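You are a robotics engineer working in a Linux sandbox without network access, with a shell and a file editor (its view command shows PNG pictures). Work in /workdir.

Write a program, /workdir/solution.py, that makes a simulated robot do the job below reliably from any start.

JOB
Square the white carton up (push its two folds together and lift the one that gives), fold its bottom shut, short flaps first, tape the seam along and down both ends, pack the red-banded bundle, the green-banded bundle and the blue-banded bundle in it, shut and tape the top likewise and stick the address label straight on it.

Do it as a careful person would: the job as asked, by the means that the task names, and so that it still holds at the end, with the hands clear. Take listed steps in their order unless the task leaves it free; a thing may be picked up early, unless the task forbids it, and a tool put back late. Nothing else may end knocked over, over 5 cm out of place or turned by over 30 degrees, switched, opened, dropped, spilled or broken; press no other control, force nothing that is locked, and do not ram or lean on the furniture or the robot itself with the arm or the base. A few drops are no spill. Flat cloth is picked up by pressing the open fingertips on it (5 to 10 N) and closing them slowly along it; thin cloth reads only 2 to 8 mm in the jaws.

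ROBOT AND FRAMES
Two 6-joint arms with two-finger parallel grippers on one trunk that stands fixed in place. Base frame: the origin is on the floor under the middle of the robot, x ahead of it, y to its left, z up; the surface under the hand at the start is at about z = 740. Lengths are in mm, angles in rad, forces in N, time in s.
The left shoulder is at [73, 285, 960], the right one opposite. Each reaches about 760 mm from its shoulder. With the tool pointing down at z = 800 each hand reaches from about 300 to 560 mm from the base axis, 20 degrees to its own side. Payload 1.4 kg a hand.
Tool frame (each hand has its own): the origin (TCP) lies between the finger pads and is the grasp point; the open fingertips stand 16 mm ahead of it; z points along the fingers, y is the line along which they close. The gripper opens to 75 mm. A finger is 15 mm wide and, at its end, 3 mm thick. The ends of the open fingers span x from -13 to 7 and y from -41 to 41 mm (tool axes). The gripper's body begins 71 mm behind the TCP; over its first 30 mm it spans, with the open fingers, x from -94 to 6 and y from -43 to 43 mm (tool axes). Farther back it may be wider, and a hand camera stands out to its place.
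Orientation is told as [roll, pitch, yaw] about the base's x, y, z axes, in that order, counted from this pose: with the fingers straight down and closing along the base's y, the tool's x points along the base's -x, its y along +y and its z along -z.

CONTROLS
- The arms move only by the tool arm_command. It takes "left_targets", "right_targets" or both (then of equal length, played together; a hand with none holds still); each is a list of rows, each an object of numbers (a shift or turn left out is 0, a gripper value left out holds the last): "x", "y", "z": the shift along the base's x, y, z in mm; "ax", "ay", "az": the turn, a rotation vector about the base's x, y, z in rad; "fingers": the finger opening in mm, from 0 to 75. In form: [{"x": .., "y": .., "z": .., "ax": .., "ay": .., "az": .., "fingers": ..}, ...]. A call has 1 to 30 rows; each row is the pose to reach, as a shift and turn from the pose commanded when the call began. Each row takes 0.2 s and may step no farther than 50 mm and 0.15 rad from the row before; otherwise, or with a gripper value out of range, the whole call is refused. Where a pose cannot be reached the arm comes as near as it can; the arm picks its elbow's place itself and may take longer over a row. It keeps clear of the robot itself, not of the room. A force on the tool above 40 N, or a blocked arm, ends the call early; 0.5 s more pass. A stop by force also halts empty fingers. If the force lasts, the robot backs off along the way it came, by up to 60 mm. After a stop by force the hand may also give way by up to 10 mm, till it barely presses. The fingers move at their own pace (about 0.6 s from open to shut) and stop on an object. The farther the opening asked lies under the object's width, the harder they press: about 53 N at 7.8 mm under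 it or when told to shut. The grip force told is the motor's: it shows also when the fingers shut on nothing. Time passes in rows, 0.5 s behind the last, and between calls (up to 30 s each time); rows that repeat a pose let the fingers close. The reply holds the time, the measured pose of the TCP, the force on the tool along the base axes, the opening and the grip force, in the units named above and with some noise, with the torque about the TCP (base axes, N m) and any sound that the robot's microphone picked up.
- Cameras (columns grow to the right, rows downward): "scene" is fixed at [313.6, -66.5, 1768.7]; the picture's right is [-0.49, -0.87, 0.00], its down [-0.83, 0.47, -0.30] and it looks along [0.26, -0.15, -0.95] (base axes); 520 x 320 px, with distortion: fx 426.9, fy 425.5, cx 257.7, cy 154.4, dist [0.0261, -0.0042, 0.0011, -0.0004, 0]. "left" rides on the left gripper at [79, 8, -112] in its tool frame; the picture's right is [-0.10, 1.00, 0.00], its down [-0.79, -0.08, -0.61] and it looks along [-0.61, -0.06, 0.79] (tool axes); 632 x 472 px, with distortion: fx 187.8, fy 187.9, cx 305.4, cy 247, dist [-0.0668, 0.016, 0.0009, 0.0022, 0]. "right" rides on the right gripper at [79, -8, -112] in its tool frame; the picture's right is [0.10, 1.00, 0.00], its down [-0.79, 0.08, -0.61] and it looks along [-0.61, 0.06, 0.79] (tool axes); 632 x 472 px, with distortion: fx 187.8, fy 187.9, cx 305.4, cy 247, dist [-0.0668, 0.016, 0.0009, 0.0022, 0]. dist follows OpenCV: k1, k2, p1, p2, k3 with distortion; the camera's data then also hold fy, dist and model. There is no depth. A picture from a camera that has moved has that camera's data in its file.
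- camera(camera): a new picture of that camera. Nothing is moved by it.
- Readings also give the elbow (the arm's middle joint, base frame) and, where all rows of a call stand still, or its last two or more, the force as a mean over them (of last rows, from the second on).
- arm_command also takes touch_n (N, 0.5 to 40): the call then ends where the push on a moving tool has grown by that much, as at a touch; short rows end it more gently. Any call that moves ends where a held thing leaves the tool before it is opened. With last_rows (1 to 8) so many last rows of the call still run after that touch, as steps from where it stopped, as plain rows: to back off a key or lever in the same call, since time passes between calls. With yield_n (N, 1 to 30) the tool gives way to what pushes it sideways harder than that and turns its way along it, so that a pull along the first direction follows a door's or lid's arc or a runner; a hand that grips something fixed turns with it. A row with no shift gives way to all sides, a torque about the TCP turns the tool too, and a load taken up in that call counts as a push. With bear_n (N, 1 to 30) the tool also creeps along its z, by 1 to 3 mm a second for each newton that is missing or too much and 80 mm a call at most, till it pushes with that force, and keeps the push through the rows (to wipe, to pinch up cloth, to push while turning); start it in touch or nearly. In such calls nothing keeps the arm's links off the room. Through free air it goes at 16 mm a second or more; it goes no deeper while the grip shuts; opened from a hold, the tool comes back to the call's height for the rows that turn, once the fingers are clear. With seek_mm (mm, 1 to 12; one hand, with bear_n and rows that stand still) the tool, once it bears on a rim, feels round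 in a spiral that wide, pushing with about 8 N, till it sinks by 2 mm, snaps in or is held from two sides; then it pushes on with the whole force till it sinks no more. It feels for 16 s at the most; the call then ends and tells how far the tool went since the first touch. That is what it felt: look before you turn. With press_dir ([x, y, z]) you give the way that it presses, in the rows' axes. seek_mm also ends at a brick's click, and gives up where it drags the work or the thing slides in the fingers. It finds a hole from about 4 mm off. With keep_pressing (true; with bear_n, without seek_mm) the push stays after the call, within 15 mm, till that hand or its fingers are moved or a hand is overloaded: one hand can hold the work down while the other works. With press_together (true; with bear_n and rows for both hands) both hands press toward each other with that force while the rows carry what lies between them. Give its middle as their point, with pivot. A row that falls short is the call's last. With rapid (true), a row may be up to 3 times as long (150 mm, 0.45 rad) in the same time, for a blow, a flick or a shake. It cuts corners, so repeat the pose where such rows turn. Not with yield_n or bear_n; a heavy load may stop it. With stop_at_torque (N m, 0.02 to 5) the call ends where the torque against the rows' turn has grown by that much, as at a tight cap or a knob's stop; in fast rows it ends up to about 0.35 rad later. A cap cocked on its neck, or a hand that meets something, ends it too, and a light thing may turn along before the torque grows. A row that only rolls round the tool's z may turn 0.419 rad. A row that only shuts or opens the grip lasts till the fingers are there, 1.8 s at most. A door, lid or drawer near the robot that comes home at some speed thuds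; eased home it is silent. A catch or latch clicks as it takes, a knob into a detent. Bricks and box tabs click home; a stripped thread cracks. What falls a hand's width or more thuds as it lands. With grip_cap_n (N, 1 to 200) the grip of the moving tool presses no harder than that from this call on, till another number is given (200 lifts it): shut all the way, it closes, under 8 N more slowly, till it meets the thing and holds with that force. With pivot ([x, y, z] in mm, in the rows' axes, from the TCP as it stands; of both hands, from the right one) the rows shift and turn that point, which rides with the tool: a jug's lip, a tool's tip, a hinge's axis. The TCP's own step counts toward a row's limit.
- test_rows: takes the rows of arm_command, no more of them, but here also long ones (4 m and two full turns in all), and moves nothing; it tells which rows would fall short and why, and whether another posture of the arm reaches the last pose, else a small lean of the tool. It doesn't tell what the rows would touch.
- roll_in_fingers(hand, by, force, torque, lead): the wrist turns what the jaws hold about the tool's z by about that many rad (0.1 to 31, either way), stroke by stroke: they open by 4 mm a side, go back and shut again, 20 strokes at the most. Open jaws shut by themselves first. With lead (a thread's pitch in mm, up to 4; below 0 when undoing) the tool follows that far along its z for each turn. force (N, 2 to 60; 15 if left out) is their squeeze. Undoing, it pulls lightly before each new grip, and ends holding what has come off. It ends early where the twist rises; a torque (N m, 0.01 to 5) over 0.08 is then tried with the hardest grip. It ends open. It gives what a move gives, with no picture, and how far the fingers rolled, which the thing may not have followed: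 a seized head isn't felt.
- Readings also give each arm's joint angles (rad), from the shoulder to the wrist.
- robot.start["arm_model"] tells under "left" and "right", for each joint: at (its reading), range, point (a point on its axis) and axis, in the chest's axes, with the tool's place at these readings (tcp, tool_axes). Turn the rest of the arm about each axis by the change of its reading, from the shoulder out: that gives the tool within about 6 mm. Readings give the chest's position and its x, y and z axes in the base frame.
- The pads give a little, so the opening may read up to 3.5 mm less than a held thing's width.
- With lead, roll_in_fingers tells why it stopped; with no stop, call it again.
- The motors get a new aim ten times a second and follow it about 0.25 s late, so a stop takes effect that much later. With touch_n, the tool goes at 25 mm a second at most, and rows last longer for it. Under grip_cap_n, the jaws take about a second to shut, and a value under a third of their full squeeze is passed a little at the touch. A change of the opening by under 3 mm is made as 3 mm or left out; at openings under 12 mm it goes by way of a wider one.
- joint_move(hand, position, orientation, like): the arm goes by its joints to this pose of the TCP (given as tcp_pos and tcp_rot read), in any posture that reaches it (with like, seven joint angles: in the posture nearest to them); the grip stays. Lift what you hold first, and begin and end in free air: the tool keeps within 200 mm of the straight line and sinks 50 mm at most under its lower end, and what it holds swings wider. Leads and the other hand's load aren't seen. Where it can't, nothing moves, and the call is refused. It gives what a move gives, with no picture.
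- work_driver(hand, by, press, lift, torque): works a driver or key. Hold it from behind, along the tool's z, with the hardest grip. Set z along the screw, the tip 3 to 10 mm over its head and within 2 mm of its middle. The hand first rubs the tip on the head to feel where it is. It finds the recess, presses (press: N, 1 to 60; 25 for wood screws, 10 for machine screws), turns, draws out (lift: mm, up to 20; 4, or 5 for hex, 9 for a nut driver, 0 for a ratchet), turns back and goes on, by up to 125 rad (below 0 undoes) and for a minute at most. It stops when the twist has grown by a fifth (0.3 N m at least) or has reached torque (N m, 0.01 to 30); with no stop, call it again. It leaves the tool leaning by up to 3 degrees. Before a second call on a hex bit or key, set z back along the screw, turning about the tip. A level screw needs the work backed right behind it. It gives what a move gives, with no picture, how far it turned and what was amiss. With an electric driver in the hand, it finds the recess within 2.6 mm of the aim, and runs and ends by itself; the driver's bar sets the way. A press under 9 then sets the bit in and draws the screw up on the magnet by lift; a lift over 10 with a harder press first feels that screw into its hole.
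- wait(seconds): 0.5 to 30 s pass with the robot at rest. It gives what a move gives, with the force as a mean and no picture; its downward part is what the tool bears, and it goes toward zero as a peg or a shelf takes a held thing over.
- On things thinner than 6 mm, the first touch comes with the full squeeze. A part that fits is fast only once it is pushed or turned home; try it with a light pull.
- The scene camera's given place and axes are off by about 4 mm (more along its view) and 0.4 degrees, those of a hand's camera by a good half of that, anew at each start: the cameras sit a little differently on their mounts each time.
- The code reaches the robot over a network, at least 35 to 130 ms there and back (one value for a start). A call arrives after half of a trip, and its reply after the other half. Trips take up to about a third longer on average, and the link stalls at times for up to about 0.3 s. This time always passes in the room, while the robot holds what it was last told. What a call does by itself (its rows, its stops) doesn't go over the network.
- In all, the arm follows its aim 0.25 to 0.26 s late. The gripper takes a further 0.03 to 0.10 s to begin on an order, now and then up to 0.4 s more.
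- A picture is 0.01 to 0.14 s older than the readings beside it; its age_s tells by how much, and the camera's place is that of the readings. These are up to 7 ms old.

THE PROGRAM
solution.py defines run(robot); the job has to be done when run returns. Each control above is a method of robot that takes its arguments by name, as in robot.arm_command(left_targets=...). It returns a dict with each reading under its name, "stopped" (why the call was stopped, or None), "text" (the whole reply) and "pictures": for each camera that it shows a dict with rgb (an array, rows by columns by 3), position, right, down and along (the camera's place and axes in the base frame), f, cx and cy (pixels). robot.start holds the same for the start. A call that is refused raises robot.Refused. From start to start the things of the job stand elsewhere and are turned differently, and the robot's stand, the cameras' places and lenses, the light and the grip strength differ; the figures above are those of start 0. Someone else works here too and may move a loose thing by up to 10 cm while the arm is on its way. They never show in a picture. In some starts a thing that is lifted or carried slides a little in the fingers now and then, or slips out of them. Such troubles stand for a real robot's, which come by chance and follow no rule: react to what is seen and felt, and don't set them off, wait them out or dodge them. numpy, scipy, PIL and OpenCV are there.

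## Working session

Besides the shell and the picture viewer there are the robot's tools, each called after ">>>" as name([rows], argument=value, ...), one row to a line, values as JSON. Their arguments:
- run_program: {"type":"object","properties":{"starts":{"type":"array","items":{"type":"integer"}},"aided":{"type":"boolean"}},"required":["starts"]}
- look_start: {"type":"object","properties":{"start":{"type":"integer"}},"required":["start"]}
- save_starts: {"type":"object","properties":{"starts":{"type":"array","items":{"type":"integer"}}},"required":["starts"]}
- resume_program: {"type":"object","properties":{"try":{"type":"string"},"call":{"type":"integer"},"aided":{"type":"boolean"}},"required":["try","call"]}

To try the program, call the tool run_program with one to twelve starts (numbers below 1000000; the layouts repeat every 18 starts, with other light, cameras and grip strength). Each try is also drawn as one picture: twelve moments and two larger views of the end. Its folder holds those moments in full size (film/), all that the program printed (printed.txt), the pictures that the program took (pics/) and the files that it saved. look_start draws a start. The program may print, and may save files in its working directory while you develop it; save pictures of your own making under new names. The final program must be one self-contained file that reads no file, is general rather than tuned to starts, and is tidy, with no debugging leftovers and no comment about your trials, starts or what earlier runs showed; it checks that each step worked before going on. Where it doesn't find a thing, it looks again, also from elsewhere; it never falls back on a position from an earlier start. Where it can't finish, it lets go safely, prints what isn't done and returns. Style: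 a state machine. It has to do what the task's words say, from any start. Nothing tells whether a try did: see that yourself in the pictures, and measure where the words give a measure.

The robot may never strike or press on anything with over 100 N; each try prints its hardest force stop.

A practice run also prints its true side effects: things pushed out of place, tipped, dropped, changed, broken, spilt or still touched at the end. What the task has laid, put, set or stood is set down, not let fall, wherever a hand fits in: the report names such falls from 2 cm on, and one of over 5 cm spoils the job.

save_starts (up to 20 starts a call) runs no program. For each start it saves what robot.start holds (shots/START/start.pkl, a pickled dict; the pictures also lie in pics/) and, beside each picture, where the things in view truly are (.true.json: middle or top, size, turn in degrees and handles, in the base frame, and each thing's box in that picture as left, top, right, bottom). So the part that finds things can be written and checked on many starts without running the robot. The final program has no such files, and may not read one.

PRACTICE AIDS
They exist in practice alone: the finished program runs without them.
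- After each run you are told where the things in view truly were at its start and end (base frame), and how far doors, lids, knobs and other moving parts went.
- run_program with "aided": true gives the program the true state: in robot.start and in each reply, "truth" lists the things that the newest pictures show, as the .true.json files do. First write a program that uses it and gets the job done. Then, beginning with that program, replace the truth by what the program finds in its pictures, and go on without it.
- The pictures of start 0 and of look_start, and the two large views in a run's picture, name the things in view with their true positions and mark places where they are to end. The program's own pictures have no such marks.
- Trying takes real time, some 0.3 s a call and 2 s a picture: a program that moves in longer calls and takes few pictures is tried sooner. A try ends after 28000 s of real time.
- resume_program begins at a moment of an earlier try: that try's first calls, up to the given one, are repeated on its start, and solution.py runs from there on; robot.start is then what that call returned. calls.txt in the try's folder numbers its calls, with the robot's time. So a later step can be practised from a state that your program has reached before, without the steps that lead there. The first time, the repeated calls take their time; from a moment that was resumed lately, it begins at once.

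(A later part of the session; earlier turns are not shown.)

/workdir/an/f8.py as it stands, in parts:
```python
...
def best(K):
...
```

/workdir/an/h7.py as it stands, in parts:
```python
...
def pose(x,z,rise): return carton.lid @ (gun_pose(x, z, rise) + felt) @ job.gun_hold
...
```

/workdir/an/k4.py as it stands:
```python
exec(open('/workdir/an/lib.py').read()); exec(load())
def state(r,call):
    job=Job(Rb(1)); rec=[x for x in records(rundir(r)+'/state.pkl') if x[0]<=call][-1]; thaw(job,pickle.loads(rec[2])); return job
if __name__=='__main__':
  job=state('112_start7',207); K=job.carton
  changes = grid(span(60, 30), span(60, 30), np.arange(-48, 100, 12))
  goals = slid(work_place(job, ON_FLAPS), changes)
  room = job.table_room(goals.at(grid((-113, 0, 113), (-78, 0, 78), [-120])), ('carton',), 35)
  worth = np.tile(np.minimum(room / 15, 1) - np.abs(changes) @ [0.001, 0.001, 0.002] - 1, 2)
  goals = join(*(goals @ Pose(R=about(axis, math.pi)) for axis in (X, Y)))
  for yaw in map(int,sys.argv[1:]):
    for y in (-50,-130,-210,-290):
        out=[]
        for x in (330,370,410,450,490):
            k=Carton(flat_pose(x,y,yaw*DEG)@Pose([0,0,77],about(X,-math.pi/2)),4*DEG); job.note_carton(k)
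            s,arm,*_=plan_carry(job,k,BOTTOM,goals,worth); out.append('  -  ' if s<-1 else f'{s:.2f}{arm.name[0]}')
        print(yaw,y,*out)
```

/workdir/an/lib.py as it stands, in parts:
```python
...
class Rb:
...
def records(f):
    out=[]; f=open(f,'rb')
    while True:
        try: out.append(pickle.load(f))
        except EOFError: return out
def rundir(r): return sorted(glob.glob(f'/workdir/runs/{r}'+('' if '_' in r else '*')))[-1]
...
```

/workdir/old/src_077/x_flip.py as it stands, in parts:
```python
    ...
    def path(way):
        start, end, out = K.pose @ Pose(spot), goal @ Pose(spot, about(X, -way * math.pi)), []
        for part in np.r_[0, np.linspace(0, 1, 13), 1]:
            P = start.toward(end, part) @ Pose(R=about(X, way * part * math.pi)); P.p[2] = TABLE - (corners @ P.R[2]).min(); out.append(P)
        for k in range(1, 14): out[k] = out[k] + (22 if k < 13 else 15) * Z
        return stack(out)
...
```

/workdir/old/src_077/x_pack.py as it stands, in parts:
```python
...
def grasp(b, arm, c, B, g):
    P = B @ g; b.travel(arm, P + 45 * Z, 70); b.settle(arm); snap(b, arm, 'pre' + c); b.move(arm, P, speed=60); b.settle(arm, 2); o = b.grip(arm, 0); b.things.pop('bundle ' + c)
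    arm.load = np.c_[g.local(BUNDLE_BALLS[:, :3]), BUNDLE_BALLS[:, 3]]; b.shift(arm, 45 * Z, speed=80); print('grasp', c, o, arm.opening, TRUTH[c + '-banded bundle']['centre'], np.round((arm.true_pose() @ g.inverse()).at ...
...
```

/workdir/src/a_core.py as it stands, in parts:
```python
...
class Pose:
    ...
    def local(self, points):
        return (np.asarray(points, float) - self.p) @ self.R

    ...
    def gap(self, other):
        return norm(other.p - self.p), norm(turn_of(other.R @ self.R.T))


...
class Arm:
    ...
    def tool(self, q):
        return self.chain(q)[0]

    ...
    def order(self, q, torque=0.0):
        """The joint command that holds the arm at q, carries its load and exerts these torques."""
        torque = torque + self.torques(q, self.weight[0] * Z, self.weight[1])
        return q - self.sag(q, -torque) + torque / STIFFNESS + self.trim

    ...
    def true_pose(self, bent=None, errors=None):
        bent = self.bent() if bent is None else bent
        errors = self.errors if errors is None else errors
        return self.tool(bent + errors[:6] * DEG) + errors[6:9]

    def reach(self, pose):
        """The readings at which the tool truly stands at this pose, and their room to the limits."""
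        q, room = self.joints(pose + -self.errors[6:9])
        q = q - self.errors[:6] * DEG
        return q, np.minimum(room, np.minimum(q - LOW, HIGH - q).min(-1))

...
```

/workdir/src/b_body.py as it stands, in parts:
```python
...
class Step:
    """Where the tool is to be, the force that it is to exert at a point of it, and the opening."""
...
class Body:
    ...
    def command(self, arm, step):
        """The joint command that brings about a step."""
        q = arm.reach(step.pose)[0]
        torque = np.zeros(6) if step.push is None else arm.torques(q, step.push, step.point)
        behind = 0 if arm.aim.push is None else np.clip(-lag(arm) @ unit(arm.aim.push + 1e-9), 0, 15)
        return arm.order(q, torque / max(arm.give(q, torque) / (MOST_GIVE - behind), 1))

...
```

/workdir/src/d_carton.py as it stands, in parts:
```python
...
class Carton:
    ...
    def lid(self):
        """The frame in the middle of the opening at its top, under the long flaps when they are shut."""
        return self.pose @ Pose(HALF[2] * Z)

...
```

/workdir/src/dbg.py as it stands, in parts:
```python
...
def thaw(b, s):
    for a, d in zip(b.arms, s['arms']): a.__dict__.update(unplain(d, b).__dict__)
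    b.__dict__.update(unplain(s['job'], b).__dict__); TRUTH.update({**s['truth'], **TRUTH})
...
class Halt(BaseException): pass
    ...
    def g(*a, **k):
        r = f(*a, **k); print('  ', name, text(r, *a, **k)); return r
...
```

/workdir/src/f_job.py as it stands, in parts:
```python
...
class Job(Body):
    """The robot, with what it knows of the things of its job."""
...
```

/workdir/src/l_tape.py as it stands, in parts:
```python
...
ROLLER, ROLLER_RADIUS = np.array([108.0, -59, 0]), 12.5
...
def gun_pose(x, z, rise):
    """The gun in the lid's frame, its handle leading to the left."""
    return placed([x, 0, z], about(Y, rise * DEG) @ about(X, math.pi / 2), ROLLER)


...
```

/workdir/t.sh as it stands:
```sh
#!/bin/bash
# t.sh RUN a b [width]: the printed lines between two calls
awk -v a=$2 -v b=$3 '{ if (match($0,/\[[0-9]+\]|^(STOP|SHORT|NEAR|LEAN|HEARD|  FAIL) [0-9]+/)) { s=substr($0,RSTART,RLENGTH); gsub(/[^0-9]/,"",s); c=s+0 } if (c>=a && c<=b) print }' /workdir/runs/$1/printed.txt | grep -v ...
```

```bash
cd /workdir && cat > an/r2.py <<'E'
__name__='x'; exec(open('/workdir/an/k4.py').read())
for d in sorted(glob.glob('/workdir/runs/11[678]_*')):
    L=records(d+'/log.pkl'); Q=np.array([l['right_joint angles'] for l in L if 'right_joint angles' in l]); E=np.array([l['right_elbow'] for l in L if 'right_elbow' in l])
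    k=Q[:,1].argmin(); j=Q[:,3].argmax()
    print(os.path.basename(d),int(d.split('start')[1])%18,'minq1',Q[k],E[k],'maxq2',Q[j])
L=records(rundir('118_start128')+'/log.pkl'); print(L[394]['text'][:1800])
E
python3 an/r2.py | cut -c1-220
```

```text
116_start111 3 minq1 [ 0.18 -0.77  0.    2.2   1.    1.78  1.9 ] [-101.  -329.9 1149. ] maxq2 [-0.49 -0.46  0.    2.76  0.24  1.6   1.18]
116_start112 4 minq1 [ 1.32 -0.97  0.    2.51  0.96  2.18 -1.73] [  10.1 -490.9 1108.8] maxq2 [-0.03 -0.8   0.    2.63  0.5   2.08  1.72]
116_start113 5 minq1 [ 0.83 -0.59  0.    2.2   1.12  1.59 -1.69] [ -26.1 -395.  1179. ] maxq2 [ 1.07 -0.19  0.    2.36  1.01  1.53  1.38]
116_start114 6 minq1 [ 0.02 -0.55  0.    2.06  1.18  1.33  1.37] [ -58.  -302.2 1185.1] maxq2 [-0.15  0.28  0.    2.49  0.39  1.55  0.64]
116_start115 7 minq1 [ 1.06 -0.73  0.    2.4   0.69  2.14  1.5 ] [ -17.  -437.  1155.9] maxq2 [-0.26 -0.65  0.    2.59  0.59  1.19  1.66]
116_start116 8 minq1 [-0.1  -0.57  0.    2.48  0.44  1.18  1.84] [ -61.  -288.  1183.1] maxq2 [-0.1  -0.57  0.    2.48  0.44  1.18  1.84]
116_start117 9 minq1 [ 1.   -0.57  0.    2.19  1.17  2.01 -1.7 ] [  -5.9 -403.8 1182. ] maxq2 [ 1.56 -0.53  0.    2.59  0.47  2.34 -1.73]
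116_start118 10 minq1 [ 1.56 -1.11  0.    2.64  0.93  2.59 -1.29] [  58.1 -517.  1077.1] maxq2 [-0.72 -0.78  0.    2.78  0.64  0.84  1.83]
116_start120 12 minq1 [ 0.34 -0.48  0.    2.38  0.86  1.88  1.95] [ -37.2 -334.  1194. ] maxq2 [-0.92 -0.46  0.    2.48  0.92  0.86  0.97]
116_start121 13 minq1 [ 1.36 -0.53  0.    2.21  1.28  2.04 -1.4 ] [  36.1 -410.1 1188. ] maxq2 [-0.07  0.26  0.    2.5   0.32  1.6   0.67]
116_start122 14 minq1 [ 1.48 -0.87  0.    2.5   0.89  2.4  -1.37] [  42.8 -480.2 1130.9] maxq2 [-0.13  0.23  0.    2.55  0.34  1.61  0.72]
116_start124 16 minq1 [ 0.61 -1.33  0.    2.58  0.9   1.54 -1.69] [-135.  -434.9 1022.1] maxq2 [-0.81 -0.72  0.    2.58  0.89  0.88  1.85]
117_start111 3 minq1 [ 0.07 -0.88  0.    2.75 -0.04  1.89  0.11] [-123.1 -313.9 1128.1] maxq2 [-0.31 -0.13  0.    2.8  -1.2   1.22 -0.06]
117_start112 4 minq1 [ 1.28 -1.01  0.    2.58  0.64  1.98 -1.86] [   1.9 -494.9 1099.8] maxq2 [-0.04 -0.8   0.    2.63  0.51  2.08  1.73]
117_start113 5 minq1 [ 1.54 -0.65  0.    2.38  1.22  2.29 -1.8 ] [  56.1 -438.8 1171. ] maxq2 [ 1.54 -0.65  0.    2.38  1.22  2.29 -1.8 ]
117_start114 6 minq1 [-0.54 -0.52  0.    2.39  0.8   0.81  1.87] [ -33.9 -244.2 1189.9] maxq2 [ 1.38 -0.48  0.    2.58  0.33  2.29 -1.86]
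117_start115 7 minq1 [ 1.06 -0.73  0.    2.4   0.7   2.14  1.5 ] [ -17.1 -435.8 1155.9] maxq2 [ 0.04  0.02  0.    2.63 -1.12  1.54 -0.1 ]
117_start116 8 minq1 [ 1.59 -1.1   0.    2.21  1.34  2.33 -1.68] [  63.  -515.1 1079.1] maxq2 [ 1.37 -0.33  0.    2.56  0.7   2.79 -1.26]
117_start117 9 minq1 [-1.35 -0.68  0.    2.4   1.16  2.02  1.18] [  27.9 -158.  1166. ] maxq2 [ 0.02  0.01  0.    2.74 -1.28  1.52 -0.  ]
117_start118 10 minq1 [ 1.28 -0.9   0.    2.82  0.58  2.43 -1.87] [   5.9 -478.9 1124.1] maxq2 [ 0.01 -0.28  0.    2.84  0.44  2.44 -1.05]
117_start120 12 minq1 [ 0.35 -0.48  0.    2.38  0.85  1.89  1.95] [ -37.2 -335.  1193. ] maxq2 [-0.92 -0.47  0.    2.48  0.92  0.86  0.98]
117_start121 13 minq1 [ 1.14 -0.97  0.    2.89  0.18  2.41 -1.88] [ -23.  -479.9 1108. ] maxq2 [ 1.14 -0.97  0.    2.89  0.18  2.41 -1.88]
117_start122 14 minq1 [ 1.36 -0.39  0.    2.33  1.3   2.38 -1.33] [  42.9 -378.  1204. ] maxq2 [-0.14  0.23  0.    2.55  0.34  1.61  0.71]
117_start124 16 minq1 [ 0.06 -0.8   0.    2.49  0.51  1.84  0.28] [-109.9 -309.9 1143. ] maxq2 [ 1.73 -0.71  0.    2.56  1.04  2.66 -1.27]
118_start128 2 minq1 [-0.25 -0.73  0.    2.7  -0.57  1.41 -0.05] [ -92.  -260.9 1156.2] maxq2 [-0.1  -0.7   0.    2.76 -0.38  1.56 -0.05]
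118_start130 4 minq1 [-1.23 -0.83  0.    2.57  0.8   1.11  1.54] [   1.  -134.9 1137.1] maxq2 [ 0.02 -0.64  0.    2.75 -0.23  1.87  0.14]
118_start131 5 minq1 [-0.49 -0.76  0.    2.21  1.19  0.9   1.89] [ -83.  -223.9 1151. ] maxq2 [-0.07 -0.14  0.    2.58  0.32  1.02  1.93]
118_start132 6 minq1 [ 0.6  -0.91  0.    2.16  1.02  1.83 -1.7 ] [ -95.8 -407.  1121. ] maxq2 [-0.33 -0.74  0.    2.73 -0.42  1.33 -0.06]
118_start134 8 minq1 [ 0.94 -1.11  0.    2.31  1.28  2.09 -1.74] [ -68.  -473.9 1078.3] maxq2 [-0.25 -1.1   0.    2.78 -0.18  1.58 -0.07]
118_start135 9 minq1 [ 0.38 -0.86  0.    2.51  0.75  1.61  1.01] [-107.2 -366.9 1132.1] maxq2 [ 0.82 -0.4   0.    2.6   0.33  2.05 -1.59]
118_start136 10 minq1 [-0.16 -0.84  0.    2.74 -0.39  1.57 -0.06] [-114.9 -272.  1134.8] maxq2 [-0.1  -0.19  0.    2.85 -1.18  1.53 -0.04]
118_start138 12 minq1 [-0.18 -0.7   0.    2.68 -0.45  1.52 -0.05] [ -87.8 -272.9 1162.1] maxq2 [ 0.06 -0.67  0.    2.7  -0.49  1.75 -0.04]
118_start139 13 minq1 [ 1.37 -1.14  0.    2.49  0.9   2.37 -1.76] [  14.9 -514.9 1070. ] maxq2 [-0.43 -0.72  0.    3.02 -0.82  1.35 -0.11]
118_start140 14 minq1 [-0.92 -0.94  0.    2.48  1.06  0.83  1.61] [ -57.9 -147.1 1116. ] maxq2 [ 1.25 -0.62  0.    2.75  0.58  2.62 -1.78]
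118_start141 15 minq1 [ 1.41 -0.96  0.    2.31  1.13  2.2  -1.86] [  28.2 -493.  1112.1] maxq2 [ 0.88 -0.32  0.    2.83  0.37  2.43 -1.84]
118_start142 16 minq1 [-0.29 -0.86  0.    2.63 -0.09  1.47  0.01] [-112.9 -249.  1132.1] maxq2 [-0.08 -0.68  0.    2.66  0.05  1.65  0.13]
t: 773.2
left_tcp_pos: [382.3, -147.5, 992.7]
left_tcp_rot: [-1.485, -0.053, -0.103]
left_contact_force: [-0.4, -0.7, 3.2]
left_moment: [0.18, -0.2, -0.03]
left_opening: 74.8
left_grasp_force: 0.1
left_joint angles: [0.644, 0.717, 0.0, 1.67, -0.653, 0.55, 1.377]
left_elbow: [214.9, 184.1, 1159.0]
right_tcp_pos: [393.5, -333.0, 1065.4]
right_tcp_rot: [-1.857, -1.515, 1.768]
right_contact_force: [-0.8, 0.2, -2.3]
right_moment: [0.06, -0.03, 0.03]
right_opening: 21.8
right_grasp_force: 57.9
right_joint angles: [-0.096, -0.71, 0.0, 2.738, -0.475, 1.564, -0.052]
right_elbow: [-90.9, -284.9, 1159.9]
right joints allow a turn about the tool's z of: [1.92, -1.92]
chest position: [-0.1, -0.1, 960.1]
chest axes: [[1.0, 0.0, 0.0], [0.0, 1.0, 0.0001], [0.0, -0.0001, 1.0]]
stops so far: 4
stopped in row 4 (right hand): the arm was blocked; the commanded pose is now the measured one
```

View /workdir/runs/118_start128/film.png

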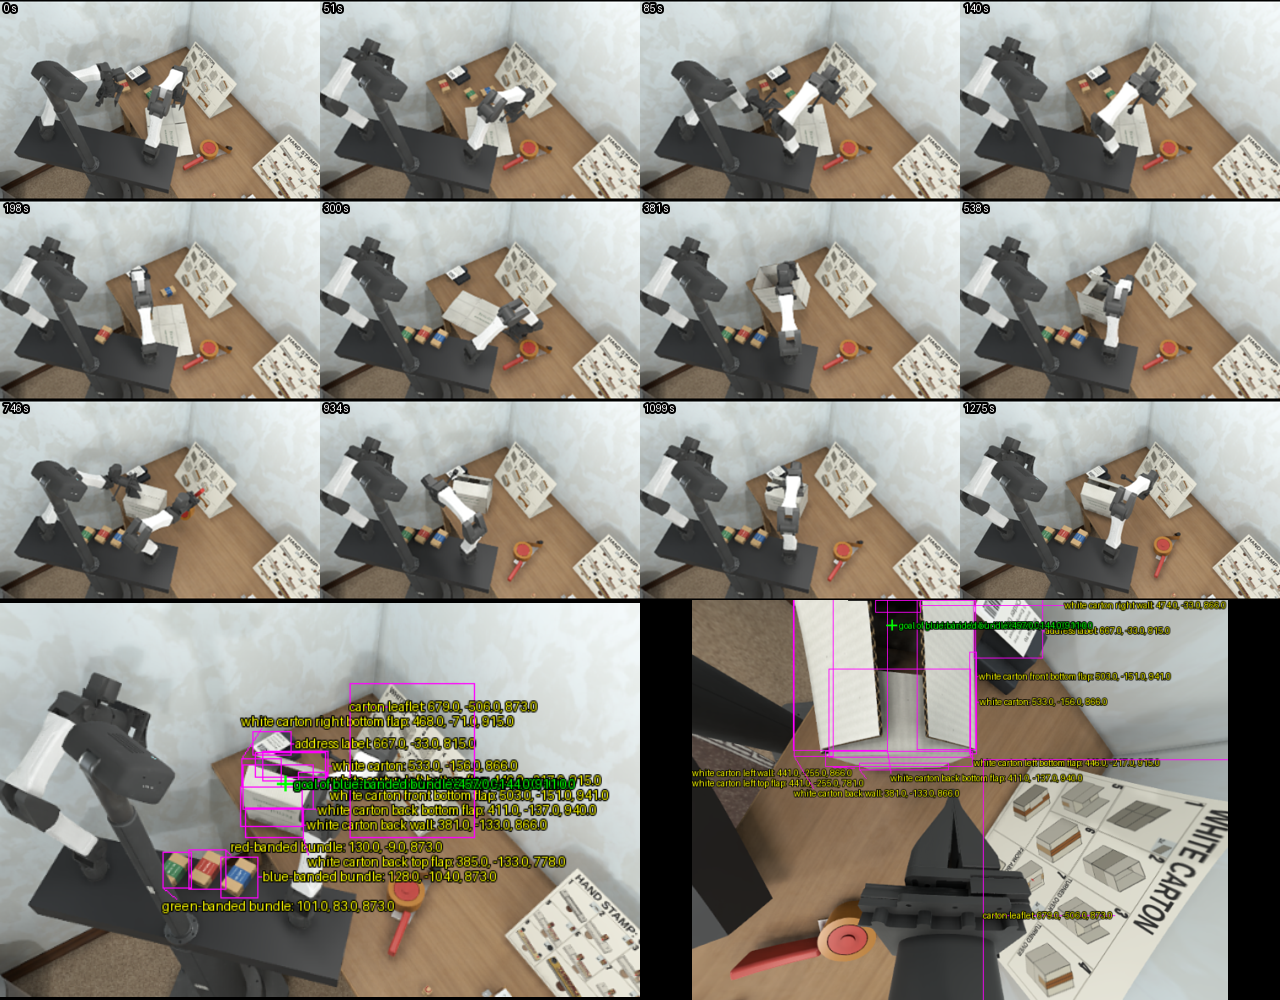

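```bash
cd /workdir && cat > an/r3.py <<'E'
__name__='x'; exec(open('/workdir/an/k4.py').read())
for r in ('118_start128','118_start132','118_start134','118_start136','118_start138','118_start139'):
  for rec in records(rundir(r)+'/state.pkl'):
    if rec[1]!='tape': continue
    job=state(r,rec[0]); a=job.right; L=records(rundir(r)+'/log.pkl')
    print(r,rec[0],'err',np.round(a.errors[:9],1))
    for m in ((165,-30,85),(140,-41,85)):
        P=job.carton.lid@gun_pose(*m)@a.grasp; q=a.reach(P)[0]; o=a.order(q); print('   ',np.round(q,2),np.round(o,2),np.round(a.tool(o).p))
    for k in range(rec[0]+1,rec[0]+6): print('      ',k,np.delete(L[k]['right_joint angles'],2),L[k]['right_tcp_pos'])
    break
E
python3 an/r3.py | cut -c1-220
```

```text
118_start128 377 err [-0.8 -1.1  1.   5.2 -1.3 -1.   9.   1.6 -2.5]
    [-0.25 -0.73  2.71 -0.56  1.41 -0.04] [-0.24 -0.73  2.68 -0.68  1.41 -0.06] [ 390. -358. 1153.]
    [-0.09 -0.73  2.75 -0.6   1.56 -0.05] [-0.09 -0.74  2.72 -0.72  1.56 -0.07] [ 392. -332. 1142.]
       378 [-0.55 -0.54  2.59 -0.27  1.47  0.42] [380.3, -454.7, 1039.9]
       379 [-0.24 -0.72  2.72 -0.46  1.42 -0.04] [390.1, -357.8, 1074.8]
       380 [-0.24 -0.72  2.72 -0.46  1.42 -0.04] [390.1, -357.7, 1074.9]
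       381 [-0.24 -0.72  2.72 -0.46  1.42 -0.04] [390.2, -358.2, 1075.6]
       382 [-0.24 -0.72  2.72 -0.46  1.42 -0.04] [390.3, -358.2, 1075.6]
118_start132 435 err [ 0.3 -0.6  0.6 -1.8  1.8  0.4 -2.5  1.4  1.6]
    [-0.57 -0.69  2.69 -0.44  1.09 -0.07] [-0.57 -0.71  2.67 -0.55  1.09 -0.09] [ 374. -414. 1115.]
    [-0.43 -0.73  2.75 -0.45  1.23 -0.08] [-0.43 -0.75  2.72 -0.56  1.23 -0.09] [ 377. -389. 1106.]
       436 [-0.96 -0.46  2.62 -0.17  1.22  0.4 ] [308.8, -528.6, 985.6]
       437 [-0.57 -0.69  2.68 -0.44  1.09 -0.07] [371.9, -413.4, 1078.1]Traceback (most recent call last):
  File "/workdir/an/r3.py", line 9, in <module>
    for k in range(rec[0]+1,rec[0]+6): print('      ',k,np.delete(L[k]['right_joint angles'],2),L[k]['right_tcp_pos'])
                                                                  ~~~~^^^^^^^^^^^^^^^^^^^^^^
KeyError: 'right_joint angles'
```

```bash
cd /workdir && cat > an/r3.py <<'E'
__name__='x'; exec(open('/workdir/an/k4.py').read())
out=[]
for d in sorted(glob.glob('/workdir/runs/11[24678]_*')):
  r=os.path.basename(d)
  for rec in records(d+'/state.pkl'):
    if rec[1]!='tape': continue
    job=job_=Job(Rb(1)); thaw(job,pickle.loads(rec[2])); a=job.right
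    P=job.carton.lid@gun_pose(140,-41,85)@a.grasp; q=a.reach(P)[0]; o=a.order(q); g=a.tool(o).gap(P); h=a.tool(o).gap(a.tool(q))
    P2=job.carton.lid@gun_pose(126,-41,85)@a.grasp; q2=a.reach(P2)[0]; o2=job.command(a,Step(P2,-7*job.carton.pose.R[:,0],point=a.grasp.local(ROLLER))); g2=a.tool(o2).gap(P2)
    L=records(d+'/log.pkl'); st=[k for k in range(rec[0],min(rec[0]+12,len(L))) if L[k].get('stopped')]
    out.append((round(g[0]),round(g[1],2),round(h[0]),round(g2[0]),round(g2[1],2),r,rec[0],np.round(a.errors[1:4],1),st))
for o in sorted(out,key=lambda o:-o[0])[:14]: print(*o)
E
python3 an/r3.py | cut -c1-220; grep -h "was blocked;" runs/*/printed.txt | grep STOP | wc -l;  grep -l "STOP.*was blocked;" runs/*/printed.txt
```

```text
75 0.25 48 91 0.38 114_start110 540 [-1.   1.2  5. ] [542, 546]
75 0.25 48 87 0.35 118_start128 377 [-1.1  1.   5.2] [379, 384, 388]
73 0.25 48 85 0.34 118_start128 614 [-1.1  1.   5.2] [615]
63 0.22 47 67 0.25 117_start121 339 [-0.9  0.4  3.4] []
63 0.23 45 61 0.23 118_start139 357 [-0.7  0.9  3. ] []
61 0.24 46 59 0.25 117_start111 581 [-0.5  0.   3.9] []
61 0.23 43 61 0.24 118_start139 717 [-0.7  0.9  3. ] []
60 0.21 55 61 0.24 114_start108 442 [-1.   1.3  1.4] []
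60 0.22 44 68 0.3 117_start111 286 [-0.5  0.   3.9] []
59 0.24 45 53 0.2 117_start121 720 [-0.9  0.4  3.4] []
57 0.2 51 67 0.27 112_start0 351 [-0.9  1.2  1.4] []
57 0.19 51 71 0.29 112_start11 418 [-1.   1.1  1. ] []
57 0.19 52 74 0.32 118_start135 341 [-1.   1.3  0.9] []
55 0.18 43 71 0.3 118_start134 373 [-0.6  1.2  1.2] []
20
runs/048_start1/printed.txt
runs/049_start1/printed.txt
runs/099_start6/printed.txt
runs/103_start6/printed.txt
runs/110_start6/printed.txt
runs/112_start4/printed.txt
runs/114_start110/printed.txt
runs/118_start128/printed.txt
```

```bash
cd /workdir && cat > an/r4.py <<'E'
__name__='x'; exec(open('/workdir/an/k4.py').read())
out=[]
for d in sorted(glob.glob('/workdir/runs/11[24678]_*')):
  r=os.path.basename(d); best={}
  for rec in [(x[0],pickle.loads(x[2])) for x in records(d+'/state.pkl')]+[(x[0],x[3]) for x in records(d+'/shots.pkl')]:
    job=Job(Rb(1)); thaw(job,rec[1])
    for a in job.arms:
        T=a.true_pose(); g=a.sent.gap(T); h=a.sent.gap(a.read)
        if g[0]>best.get(a.name,(0,))[0]: best[a.name]=(round(g[0]),round(g[1],2),round(h[0]),a.name,r,rec[0],np.round(a.force),np.round(a.sent.p-T.p))
  out+=best.values()
for n in ('left','right'):
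  for o in sorted([o for o in out if o[3]==n],key=lambda o:-o[0])[:9]: print(*o)
E
python3 an/r4.py | cut -c1-220; grep -h "STOP.*was blocked;" runs/{048,049,099,103,110,112,114}*/printed.txt | cut -c1-70
```

```text
104 0.28 99 left 114_start125 315 [-2.  1. 12.] [ -14.   11. -102.]
102 0.32 104 left 114_start108 412 [-1.  1. 14.] [ -14.   13. -100.]
102 0.36 93 left 118_start142 649 [-3.  4. 13.] [-23.  25. -96.]
99 0.4 83 left 118_start131 500 [-0. -1. 14.] [-12.  22. -95.]
97 0.3 103 left 117_start111 584 [-2.  2. 14.] [-12.  21. -94.]
95 0.32 90 left 118_start132 783 [-2.  3. 12.] [-17.  19. -92.]
94 0.33 89 left 118_start128 594 [-1.  1. 13.] [ -4.  21. -91.]
94 0.32 91 left 118_start135 344 [-0.  0. 13.] [ -9.  15. -93.]
93 0.28 84 left 118_start130 329 [-1.  0. 12.] [ -9.  18. -91.]
77 0.25 39 right 114_start110 551 [ 2. -2. -4.] [-6. -1. 76.]
75 0.25 39 right 118_start128 393 [ 1. -0. -7.] [-7. -1. 75.]
69 0.18 56 right 117_start115 586 [-1.  1. 10.] [-25. -10. -64.]
63 0.19 46 right 114_start125 273 [0. 1. 8.] [-14.  -8. -61.]
63 0.24 38 right 117_start121 342 [-1. -0. -2.] [-1. -3. 63.]
62 0.17 45 right 112_start1 276 [1. 0. 8.] [-14. -20. -56.]
62 0.23 42 right 117_start111 289 [-0. -1. -4.] [ 1. -0. 62.]
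62 0.24 38 right 118_start139 360 [-0.  1. -2.] [-1. -4. 62.]
61 0.2 48 right 117_start117 287 [0. 1. 8.] [-13. -11. -59.]
STOP 91 stopped in row 3 (right hand): the arm was blocked; the comman
STOP 92 stopped in row 12 (right hand): the arm was blocked; the comma
STOP 186 stopped in row 3 (left hand): the arm was blocked; the comman
STOP 187 stopped in row 10 (left hand): the arm was blocked; the comma
STOP 188 stopped in row 11 (left hand): the arm was blocked; the comma
STOP 189 stopped in row 11 (left hand): the arm was blocked; the comma
STOP 413 stopped in row 14 (right hand): the arm was blocked; the comm
STOP 718 stopped in row 3 (left hand): the arm was blocked; the comman
STOP 818 stopped in row 12 (right hand): the arm was blocked; the comm
STOP 820 stopped in row 8 (right hand): the arm was blocked; the comma
STOP 822 stopped in row 5 (right hand): the arm was blocked; the comma
STOP 151 stopped in row 3 (left hand): the arm was blocked; the comman
STOP 542 stopped in row 8 (right hand): the arm was blocked; the comma
STOP 546 stopped in row 7 (right hand): the arm was blocked; the comma
STOP 553 stopped in row 1 (right hand): the arm was blocked; the comma
```

```bash
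cd /workdir && ./t.sh 118_start131 325 460 150 | head -60; sed -n 1,257p src/h_bundles.py
```

```text
 [326] 3 0.0 | [ 434. -156. 866.] yaw -75 th 92 L90 R90 F90 B12 | l-2,9,1 r5,-1,-3
 [328] 5 0.7 | [ 435. -155. 866.] yaw -75 th 92 L90 R90 F90 B69 b3 | l-5,-14,-26 r5,0,-3
 [330] 7 -1.0 | [ 435. -155. 866.] yaw -75 th 92 L90 R90 F90 B85 b3 | l-9,-6,-22 r5,0,-3
 [332] 9 -1.0 | [ 435. -155. 866.] yaw -75 th 92 L90 R90 F90 B90 b3 | l-8,-1,-5 r5,1,-3
 find_carton (5 -5 2 y-0.6 s2 0 0 0 -0)
 [339] shut | [ 436. -155. 866.] yaw -75 th 92 L90 R90 F90 B90 b4 | l-7,0,-4 r1,-0,-4
[339] -> swing t=0 real=969
 [339] swing [ 0.7 0.7 0.7 -0.3 -1.2 -2. -2. -2. -1.9 -1.9 -2. -2. -0.6] -18.0 | [ 436. -155. 866.] yaw -75 th 92 L90 R90 F90 B90 b4 | l-7,0,-4 r1,-0,
 [339] 0.9512330831124947 [ 0.3 -0.19 -0.94] | [ 436. -155. 866.] yaw -75 th 92 L90 R90 F90 B90 b4 | l-7,0,-4 r1,-0,-4
 [343] swung | [ 400. -166. 866.] yaw -91 th 88 L90 R90 F90 B90 | l1,-8,-3 r-2,-2,-2
 find_carton (7 -8 2 y-0.7 s-1 0 0 0 0)
[349] -> swing t=0 real=1000
 [349] swing [-2.7 -0.2 0.7 0.6 0.6 0.6 0.2 -0.8 -1.8 -2. -2. -2. -1.9] -4.0 | [ 401. -166. 866.] yaw -91 th 88 L90 R90 F90 B90 | l1,-7,-4 r-1,-0,-0
 [349] 0.9948545341409077 [ 0.04 0.5 -0.86] | [ 401. -166. 866.] yaw -91 th 88 L90 R90 F90 B90 | l1,-7,-4 r-1,-0,-0
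 [353] swung | [ 394. -164. 866.] yaw -95 th 88 L90 R90 F90 B90 | l2,-7,-3 r-2,-2,-0
 find_carton (7 -5 2 y-0.6 s-0 0 0 0 0)
[359] -> swing t=0 real=1030
 [359] swing [-5.1 -3.1 -0.6 0.7 0.7 0.7 0.7 0.3 -0.7 -1.6 -2. -2. -2. ] 0.0 | [ 395. -164. 866.] yaw -95 th 88 L90 R90 F90 B90 | l1,-7,-4 r-1,-0,-0
[359] -> take_gun t=0 real=1030
 locate 361 0.75 
 [361] move gun 9 None | [ 395. -164. 865.] yaw -95 th 88 L90 R90 F90 B90 | l1,-7,-4 r-1,1,0
 [361] draw gun 1.06 [ -0. -75. 0.] | [ 395. -164. 865.] yaw -95 th 88 L90 R90 F90 B90 | l1,-7,-4 r-1,1,0
 locate 364 0.00 (10 -1 -1.1) z2
 FAIL 364 Failed the tape gun is not where it was at: take_gun:2402 < move_gun:2385 < free_gun:2370 < draw_gun:2361
take_gun: the tape gun is not where it was
[367] -> review_flaps t=738 real=1062
 find_carton (6 -4 1 y-0.4 s0 3 3 38 38)
[374] -> line_up t=0 real=1087
 find_carton (6 -4 1 y-0.4 s1 3 3 38 38)
 [379] line up -3.77 0.95 [ 436. -140. 867.49] -92 | [ 419. -128. 866.] yaw -103 th 90 L87 R87 F52 B52 | l-1,-0,-0 r-1,1,-1
 [387] 0 0 | [ 452. -157. 866.] yaw -85 th 91 L90 R90 F90 B52 f-5 b8 | l1,-2,1 r-14,16,45
 [388] 0 3 | [ 454. -155. 866.] yaw -85 th 92 L90 R90 F90 B52 f-5 b9 | l16,-8,7 r-17,17,45
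 [389] 0 8.0 | [ 462. -152. 865.] yaw -87 th 93 L90 R90 F90 B52 f-5 b13 | l6,-13,5 r-11,20,44
 [390] 2 8.0 | [ 472. -152. 864.] yaw -87 th 93 L90 R90 F90 B52 f-6 b18 | l8,-6,2 r-24,9,45
 [391] 3 8.0 | [ 473. -152. 864.] yaw -87 th 93 L90 R90 F90 B52 f-6 b19 | l7,-4,-1 r-26,-0,46
 [392] 3 0 | [ 473. -152. 864.] yaw -87 th 93 L90 R90 F90 B52 f-6 b19 | l2,-1,-1 r-24,0,45
 [393] 3 0 | [ 473. -152. 864.] yaw -87 th 93 L90 R90 F90 B52 f-6 b19 | l4,-0,-3 r-26,2,45
[393] -> line_up t=800 real=1136
 find_carton (6 -7 2 y-1.0 s2 1 1 40 38)
 [401] line up -0.14 0.95 [ 436. -140. 867.49] -92 | [ 470. -125. 866.] yaw -85 th 92 L89 R89 F50 B52 b8 | l1,1,-2 r-2,0,0
 [406] 0 0 | [ 471. -126. 866.] yaw -85 th 92 L89 R89 F50 B52 b8 | l1,-0,0 r1,-1,-4
 [407] 0 3 | [ 470. -127. 866.] yaw -85 th 90 L87 R87 F50 B52 b8 | l2,-0,1 r-1,-3,-3
 [408] 0 8.0 | [ 471. -128. 866.] yaw -85 th 90 L87 R87 F50 B52 b8 | l-1,1,1 r1,-4,-3
 [409] 2 8.0 | [ 451. -133. 867.] yaw -90 th 90 L87 R87 F50 B52 b8 | l-1,7,3 r1,2,-2
 [410] 3 8.0 | [ 441. -136. 868.] yaw -92 th 90 L87 R87 F50 B52 f5 b8 | l-1,10,3 r1,5,-1
 [411] 3 0 | [ 438. -136. 866.] yaw -92 th 90 L87 R87 F50 B52 b8 | l-1,5,0 r1,3,-2
 [412] 3 0 | [ 437. -136. 866.] yaw -92 th 90 L87 R87 F50 B52 b7 | l4,3,-4 r-3,-1,-2
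[412] -> line_up t=846 real=1190
 find_carton (6 -6 2 y-0.8 s0 3 3 40 38)
 [417] line up 0.9 0.95 [ 436. -140. 867.49] -92 | [ 437. -136. 866.] yaw -92 th 90 L87 R87 F50 B52 b7 | l-1,1,-1 r-1,0,-1
[417] -> fold_short t=0 real=1207
[417] -> fold_long t=0 real=1207
 [427] 3 0.0 | [ 435. -138. 866.] yaw -91 th 90 L90 R90 F90 B90 b8 | l2,-0,-5 r-1,0,-1
 [443] 3 0.0 | [ 439. -138. 865.] yaw -91 th 90 L90 R90 F90 B90 b8 | l-2,-3,-5 r5,3,-7
 find_carton (9 -3 2 y-0.6 s1 0 0 -0 0)
 [450] shut | [ 440. -138. 865.] yaw -91 th 90 L90 R90 F90 B90 b8 | l-3,-2,-5 r0,1,-1
[450] -> swing t=0 real=1275
 [450] swing [-10.4 -8.1 -5.7 -3.2 -0.2 0.9 0.7 0.4 0.1 -0.5 -1.5 -2. -2. ] -2.0 | [ 440. -138. 865.] yaw -91 th 90 L90 R90 F90 B90 b8 | l-3,-2,-5 r0,
[450] -> take_gun t=0 real=1275
 locate 452 0.76 (8 1 -0.7) z0


# ---------------------------------------------------------------- sliding things on the table

DRAW_OPENING = 34


def pitched(degrees):
    return about(Y, np.asarray(degrees) * DEG) @ READ_UPRIGHT


def drag(job, arm, corners, force):
    """Presses the fingertips on something that lies on the table, and draws it along from corner to corner."""
    job.move(arm, corners[0], push=-3 * Z, speed=40)
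    steps = [Step(corners[0], -force * Z)]
    for start, end in zip(corners, corners[1:]):
        pull = 0.3 * force * unit(end.p - start.p + 1e-6)
        steps += [Step(start.toward(end, part), pull - force * Z) for part in (0.1, 0.4, 0.7, 1)]
    job.follow({arm: steps}, 60)
    job.follow({arm: [Step(arm.true_pose()), Step(arm.true_pose() + 45 * Z)]}, 80)


def plan_draw(job, arm, ignore, spots, shift):
    """The score and the tool pose for drawing a thing by a shift, with the fingertips on one of some spots of its top."""
    turns = (about(Z, np.arange(0, 360, 15) * DEG)[:, None] @ pitched(span(60, 10))).reshape(-1, 3, 3)
    tips = hand_balls(DRAW_OPENING)[NEAR_TIP > 15]
    lowest = ((turns @ tips[:, :3].T)[:, 2] - tips[:, 3]).min(-1, keepdims=True)
    tools = join(*(Pose(spot * (X + Y) - turns @ TIP * (X + Y) + (spot[2] - lowest) * Z, turns) for spot in spots))
    ease = np.min([job.rate(arm, tools + by, opening=DRAW_OPENING, touching=True, ignore=ignore)
                   for by in (35 * Z, 0 * Z, shift, shift + 45 * Z)], 0)
    best = (np.minimum(ease, 0.7) + 0.4 * tools.R[:, 2, 2] ** 2 * (ease > 0.2)).argmax()
    return min(ease[best], 0.6) if ease[best] > 0.2 else -9, tools[best]


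def draw_along(job, arm, tool, opening, shift, force, correction):
    """Draws a thing along; the correction gives how far it lies off its place, as seen from above it."""
    job.rest(job.other(arm))
    job.travel(arm, tool + 40 * Z, opening)
    tool = tool + correction()
    job.move(arm, tool + 25 * Z)
    job.settle(arm, 4, 2)
    drag(job, arm, [tool, tool + shift], force)


# ---------------------------------------------------------------- handling the bundles

def both_ways(poses):
    return join(poses, Pose(R=about(Z, math.pi)) @ poses)


def bundle_grips():
    """Grips of a bundle, a row for each place and pitch, with the holds that they turn into, and their costs.

    The first of a row is square; the others are askew, and the bundle turns true as the fingers shut.
    """
    rows, slants = grid((0, -20, 20, -32, 32), span(70, 10)), grid((0, -10, 10, -15, 15), (0, -11, 11, -22, 22))
    middles, turns = Pose(rows[:, None, :1] * X + 17 * Z), pitched(rows[:, 1])[:, None]
    square = Pose((6 + np.abs(slants[:, :1]) / 2 + 0 * rows[:, None, :1]) * Z, turns.repeat(len(slants), 1))
    grips = middles @ Pose(R=about(Z, slants[:, 1] * DEG) @ about(X, slants[:, 0] * DEG)) @ square
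    balls, shifts = hand_balls(74), span(8, 2)[:, None] * Y
    room = np.array([(bundle_block(Pose()).distance((grips + shift).at(balls[:, :3])) - balls[:, 3]).min(-1)
                     for shift in shifts])
    cost = (np.abs(rows) @ [1 / 200, 1 / 600] + np.maximum(np.abs(rows[:, 1]) - 45, 0) / 150)[:, None]
    cost = cost + np.abs(slants) @ [1 / 70, 1 / 90] + np.maximum(5 - room.max(0), 0) ** 2 / 25
    centred = shifts[(room - np.abs(shifts[:, 1:2, None]) / 100).argmax(0)]
    return both_ways(grips + centred), both_ways(middles @ square), np.tile(cost, (2, 1))


BUNDLE_BALLS = grid((-40, -13, 13, 40), (-18.5, 18.5), (9, 25), [9])
FOOT = grid((-49, -16, 16, 49), (-27.5, 0, 27.5), [17])
GRIPS, HOLDS, GRIP_COSTS = bundle_grips()
PACK_GRIPS = {colour: both_ways(stack([Pose([x, 0, 30], pitched(pitch))]))      # they leave the hand room in the carton
              for colour, (x, pitch) in zip(BANDS, ((-35, -8), (32, 10), (-10, 4)))}
SHELF_PLACES = slid(Pose(SHELF_TOP * Z), grid((92, 116), (-105, -10, 85), (-15, 0, 15)))
CROSSING = np.array([(290, -215, 900), (130, -135, 940)])      # where the table comes nearest to the shelf


def grip_scores(job, arm, colour, pose, grips):
    """Scores grips of a bundle at a pose, and the way down to them."""
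    options = dict(opening=70, touching=True, ignore=('arm', 'bundle ' + colour))
    return np.minimum(*(job.rate(arm, pose @ grips + height * Z, **options) for height in (0, 45)))


def bundle_worth(job, arm, colour, pose):
    """Scores all grips of a bundle at a pose, less their costs."""
    scores = grip_scores(job, arm, colour, pose, GRIPS)
    return np.where(scores > 0.15, np.minimum(scores, 0.8) - GRIP_COSTS, -9)


def find_bundle(job, colour):
    """Looks for a bundle where it was last, and then all over the table and the shelf."""
    pose = job.bundles[colour]
    arm = job.nearer_arm(pose.p)
    job.rest(job.other(arm))
    found = locate_bundle([job.look_from(arm, pose.at(FOOT + 20 * Z))], colour, pose, 130)
    if not found:
        job.rest(job.left)
        found = locate_bundle(overview(job), colour, flat_pose(450, -150, 0), (350, 500))
    if not found:
        shot = job.look_from(job.right, SHELF_PLACES.at(BUNDLE * Z), (230, 360), 0.8)
        found = locate_bundle([shot], colour, flat_pose(100, -20, 0, SHELF_TOP), (70, 200))
    if not found:
        raise Failed(f'the {colour}-banded bundle is lost')
    job.note_bundle(colour, found)


def see_bundle(job, arm, colour):
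    """A bundle's pose as seen from the hand that stands over it."""
    planned = job.bundles[colour]
    pose = locate_bundle([job.shot(arm)], colour, planned, 120, rise=5 if planned.p[2] < TABLE + 20 else 1)
    job.note_bundle(colour, pose) if pose else find_bundle(job, colour)
    if not pose or np.max(np.divide(planned.gap(pose), (30, 0.3))) > 1:
        raise Failed(f'the {colour}-banded bundle is not where it was')
    return pose


def pick_bundle(job, arm, colour, grip, hold):
    """Takes a bundle up with a grip that leaves it in this hold."""
    job.rest(job.other(arm))
    job.travel(arm, job.bundles[colour] @ grip + 50 * Z, 74)
    pose = see_bundle(job, arm, colour)
    if arm.reach(pose @ grip)[1] < -0.01:
        raise Failed(f'the {colour}-banded bundle lies beyond this grip')
    job.move(arm, pose @ grip + 38 * Z)
    job.settle(arm, 3, 2)
    job.move(arm, pose @ grip, speed=60)
    if lag(arm)[2] < 16:
        job.settle(arm, 4, 2)
    job.trace('at the bundle')
    if lag(arm)[2] > 6 or norm(lag(arm)) > 11 or not 46 < job.grip(arm, 0) < 67:
        job.grip(arm, 74)
        job.shift(arm, 50 * Z)
        raise Failed(f'the {colour}-banded bundle was not gripped')
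    job.take(arm, 'bundle ' + colour, hold, BUNDLE_BALLS, 0.8)
    job.shift(arm, 45 * Z, speed=80)


def carry_bundle(job, arm, pose, margin=18.0):
    """Takes a bundle to a pose of the tool, keeping it above the table or the shelf as far as can be."""
    here, there = (SHELF.distance(one.p * [1, 1, 0] + (SHELF_TOP - 5) * Z) < 30 for one in (arm.aim.pose, pose))
    for spot in CROSSING[::1 if there else -1] if here != there else ():
        poses = Pose(spot, TURNS[TURNS[:, 2, 2] < -0.3])
        q, score = arm.reach(poses)[0], job.rate(arm, poses)
        effort = norm(q - arm.q) + norm(q - arm.reach(pose)[0])
        if score.max() > 0.7:
            job.travel(arm, poses[np.where(score > 0.7, effort, np.inf).argmin()], margin=margin)
    job.travel(arm, pose, margin=margin)


def lay_bundle(job, arm, colour, hold, goal):
    """Lays a bundle down, and sees where it has come to lie."""
    carry_bundle(job, arm, goal @ hold + 30 * Z)
    job.settle(arm, 4, 2)
    job.move(arm, goal @ hold, speed=40)
    job.grip(arm, 72)
    job.note_bundle(colour, goal)
    job.shift(arm, 50 * Z)
    found = locate_bundle([job.shot(arm)], colour, goal, 30)
    job.note_bundle(colour, found) if found else find_bundle(job, colour)


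def move_bundle(job, colour, goals, worth, good, least):
    """Carries a bundle to the goal of most worth that is good. Tells whether a grip above the least served."""
    goals, worth = goals[worth > 0], np.tile(worth[worth > 0], 2)
    goals, options = join(goals, goals @ Pose(R=about(Z, math.pi))), []
    for arm in job.arms:
        scores = bundle_worth(job, arm, colour, job.bundles[colour])
        usable = np.flatnonzero(scores.max(1) > least)
        ease = arm.reach(goals[:, None] @ HOLDS[usable, 0])[1] / 0.2
        total = np.where(ease > 0.25, worth[:, None] + 0.3 * np.minimum(ease, 1) + scores.max(1)[usable], -9)
        for k in np.flatnonzero(total.max(1, initial=-9) > -9):
            options += [(total[k, n], arm, goals[k], usable[n], scores[usable[n]].argmax())
                        for n in np.argsort(-total[k])[:4] if total[k, n] > -9]
    for _, arm, goal, number, slant in sorted(options, key=lambda option: -option[0])[:400]:
        if grip_scores(job, arm, colour, goal, HOLDS[[number], slant])[0] > 0.3 and good(goal):
            pick_bundle(job, arm, colour, GRIPS[number, slant], HOLDS[number, slant])
            lay_bundle(job, arm, colour, HOLDS[number, slant], goal)
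            return True
    return False


def to_shelf(job, colour, least):
    room = np.min([np.full(len(SHELF_PLACES.p), 60.0)]
                  + [bundle_block(pose).distance(SHELF_PLACES.at(FOOT)).min(-1)
                     for other, pose in job.bundles.items() if other != colour], 0)
    ease = grip_scores(job, job.right, colour, SHELF_PLACES[:, None], PACK_GRIPS[colour]).max(1)
    kept = (SHELF_PLACES.p[:, 1] < -100) & (colour != 'blue')       # the blue one's grip is at ease only there
    worth = np.where(room > 22, np.clip(ease, 0, 0.8) + 0.6 * (ease > 0.3) + 0.9 * ~kept + 0.1, -1)
    return move_bundle(job, colour, SHELF_PLACES, worth - norm(SHELF_PLACES.p - job.bundles[colour].p) / 1500,
                       lambda goal: True, least)


def into_reach(job, colour, least):
    """Lays a bundle where it can be taken from above."""
    pose = job.bundles[colour]
    goals = slid(pose, grid(span(240, 30), span(240, 30), np.arange(0, 180, 30)))
    room = job.table_room(goals.at(FOOT), ('bundle ' + colour,))
    free = (room > 12) & (np.maximum(*np.divide(pose.gap(goals), [[50], [0.9]])) > 1)
    goals, room = goals[free], room[free]
    upright = HOLDS[(HOLDS.R[:, 0, 2, 2] < -0.75) & (HOLDS.p[:, 0, 0] == 0), 0]
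    ease = np.max([np.clip(arm.reach(goals[:, None] @ upright)[1] / 0.2, 0, 1).sum(1) for arm in job.arms], 0)
    worth = np.minimum(ease / 6, 1) + np.minimum(room, 40) / 100 - norm(goals.p - pose.p) / 1000 - 0.5
    return move_bundle(job, colour, goals, worth, lambda goal: max(
        grip_scores(job, arm, colour, goal, upright).max() for arm in job.arms) > 0.5, least)


def draw_nearer(job, colour, least):
    """Draws a bundle to where it can be gripped better, with the shut fingers hooked behind it or pressed on it."""
    def grippable(pose):
        return max(-0.7, *(bundle_worth(job, arm, colour, pose).max() for arm in job.arms))

    pose, name, balls, options = job.bundles[colour], 'bundle ' + colour, hand_balls(0), []
    for out, far in product((X, -X, Y, -Y), (60, 110)):
        shift = -far * pose.R @ out
        room = job.table_room((pose + np.outer((0, 0.5, 1), shift)).at(FOOT), (name,))
        gain = grippable(pose + shift) - grippable(pose)
        ways = ((out * (BUNDLE / 2 + 12) + (BUNDLE - 6) * Z, 0.4, 3, 0),
                (out * (42 - BUNDLE / 2) + (BUNDLE + 10) * Z, 0.75, 9, 0.9))
        for arm, (spot, steep, force, cost) in product(job.arms, ways) if room.min() > min(0, room[0] - 3) else ():
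            tools = placed(spot, TURNS[TURNS[:, 2, 2] < -steep], TIP)
            tools = pose @ tools[(bundle_block(Pose()).distance(tools.at(balls[:, :3])) > balls[:, 3]).all(-1)] + -8 * Z
            ease = np.min([job.rate(arm, tools + by, opening=0, touching=True, ignore=('arm', name))
                           for by in (40 * Z, 0 * Z, shift, shift + 45 * Z)], 0)
            worth = np.where((ease > 0.3) & (gain > least), np.minimum(ease, 0.9) + 0.2 * tools.R[:, 2, 2] ** 2, -9)
            options.append((worth.max() + gain - cost, arm, tools[worth.argmax()], 1.1 * shift, force))
    worth, arm, tool, shift, force = max(options, key=lambda option: option[0], default=(-9,) * 5)
    if worth < -1:
        return False
    job.trace('hook', round(worth, 2), tool.R[:, 2], shift, force)
    draw_along(job, arm, tool, 0, shift, force, lambda: see_bundle(job, arm, colour).p - pose.p)
    job.note_bundle(colour, job.bundles[colour] + shift)
    find_bundle(job, colour)
    return True


def bring_on(job, colours):
    """Brings one of these bundles to the shelf or a step toward it, by the surest means that has not worn out."""
    means = ((to_shelf, 0.4), (into_reach, 0.4), (to_shelf, 0.15), (into_reach, 0.15), (draw_nearer, 0.25),
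             (to_shelf, -1), (into_reach, -1), (draw_nearer, -0.2))
    for (move, least), colour in sorted(product(means, colours), key=lambda way: job.visits[way[0][0], way[1]] // 2):
        job.visits[move, colour] += 1
        if move(job, colour, least):
            return
        job.visits[move, colour] -= 1
    raise Failed('no bundle can be reached')


def shelve(job):
    """Makes room on the table: the bundles wait on the robot's own shelf till the carton is ready."""
    for colour in BANDS:
        if 'bundle ' + colour not in job.things:
            find_bundle(job, colour)
    lying = [colour for colour, pose in job.bundles.items() if pose.p[2] < TABLE + 20]
    if not lying:
        return place_flat
    bring_on(job, lying)
    return shelve
```

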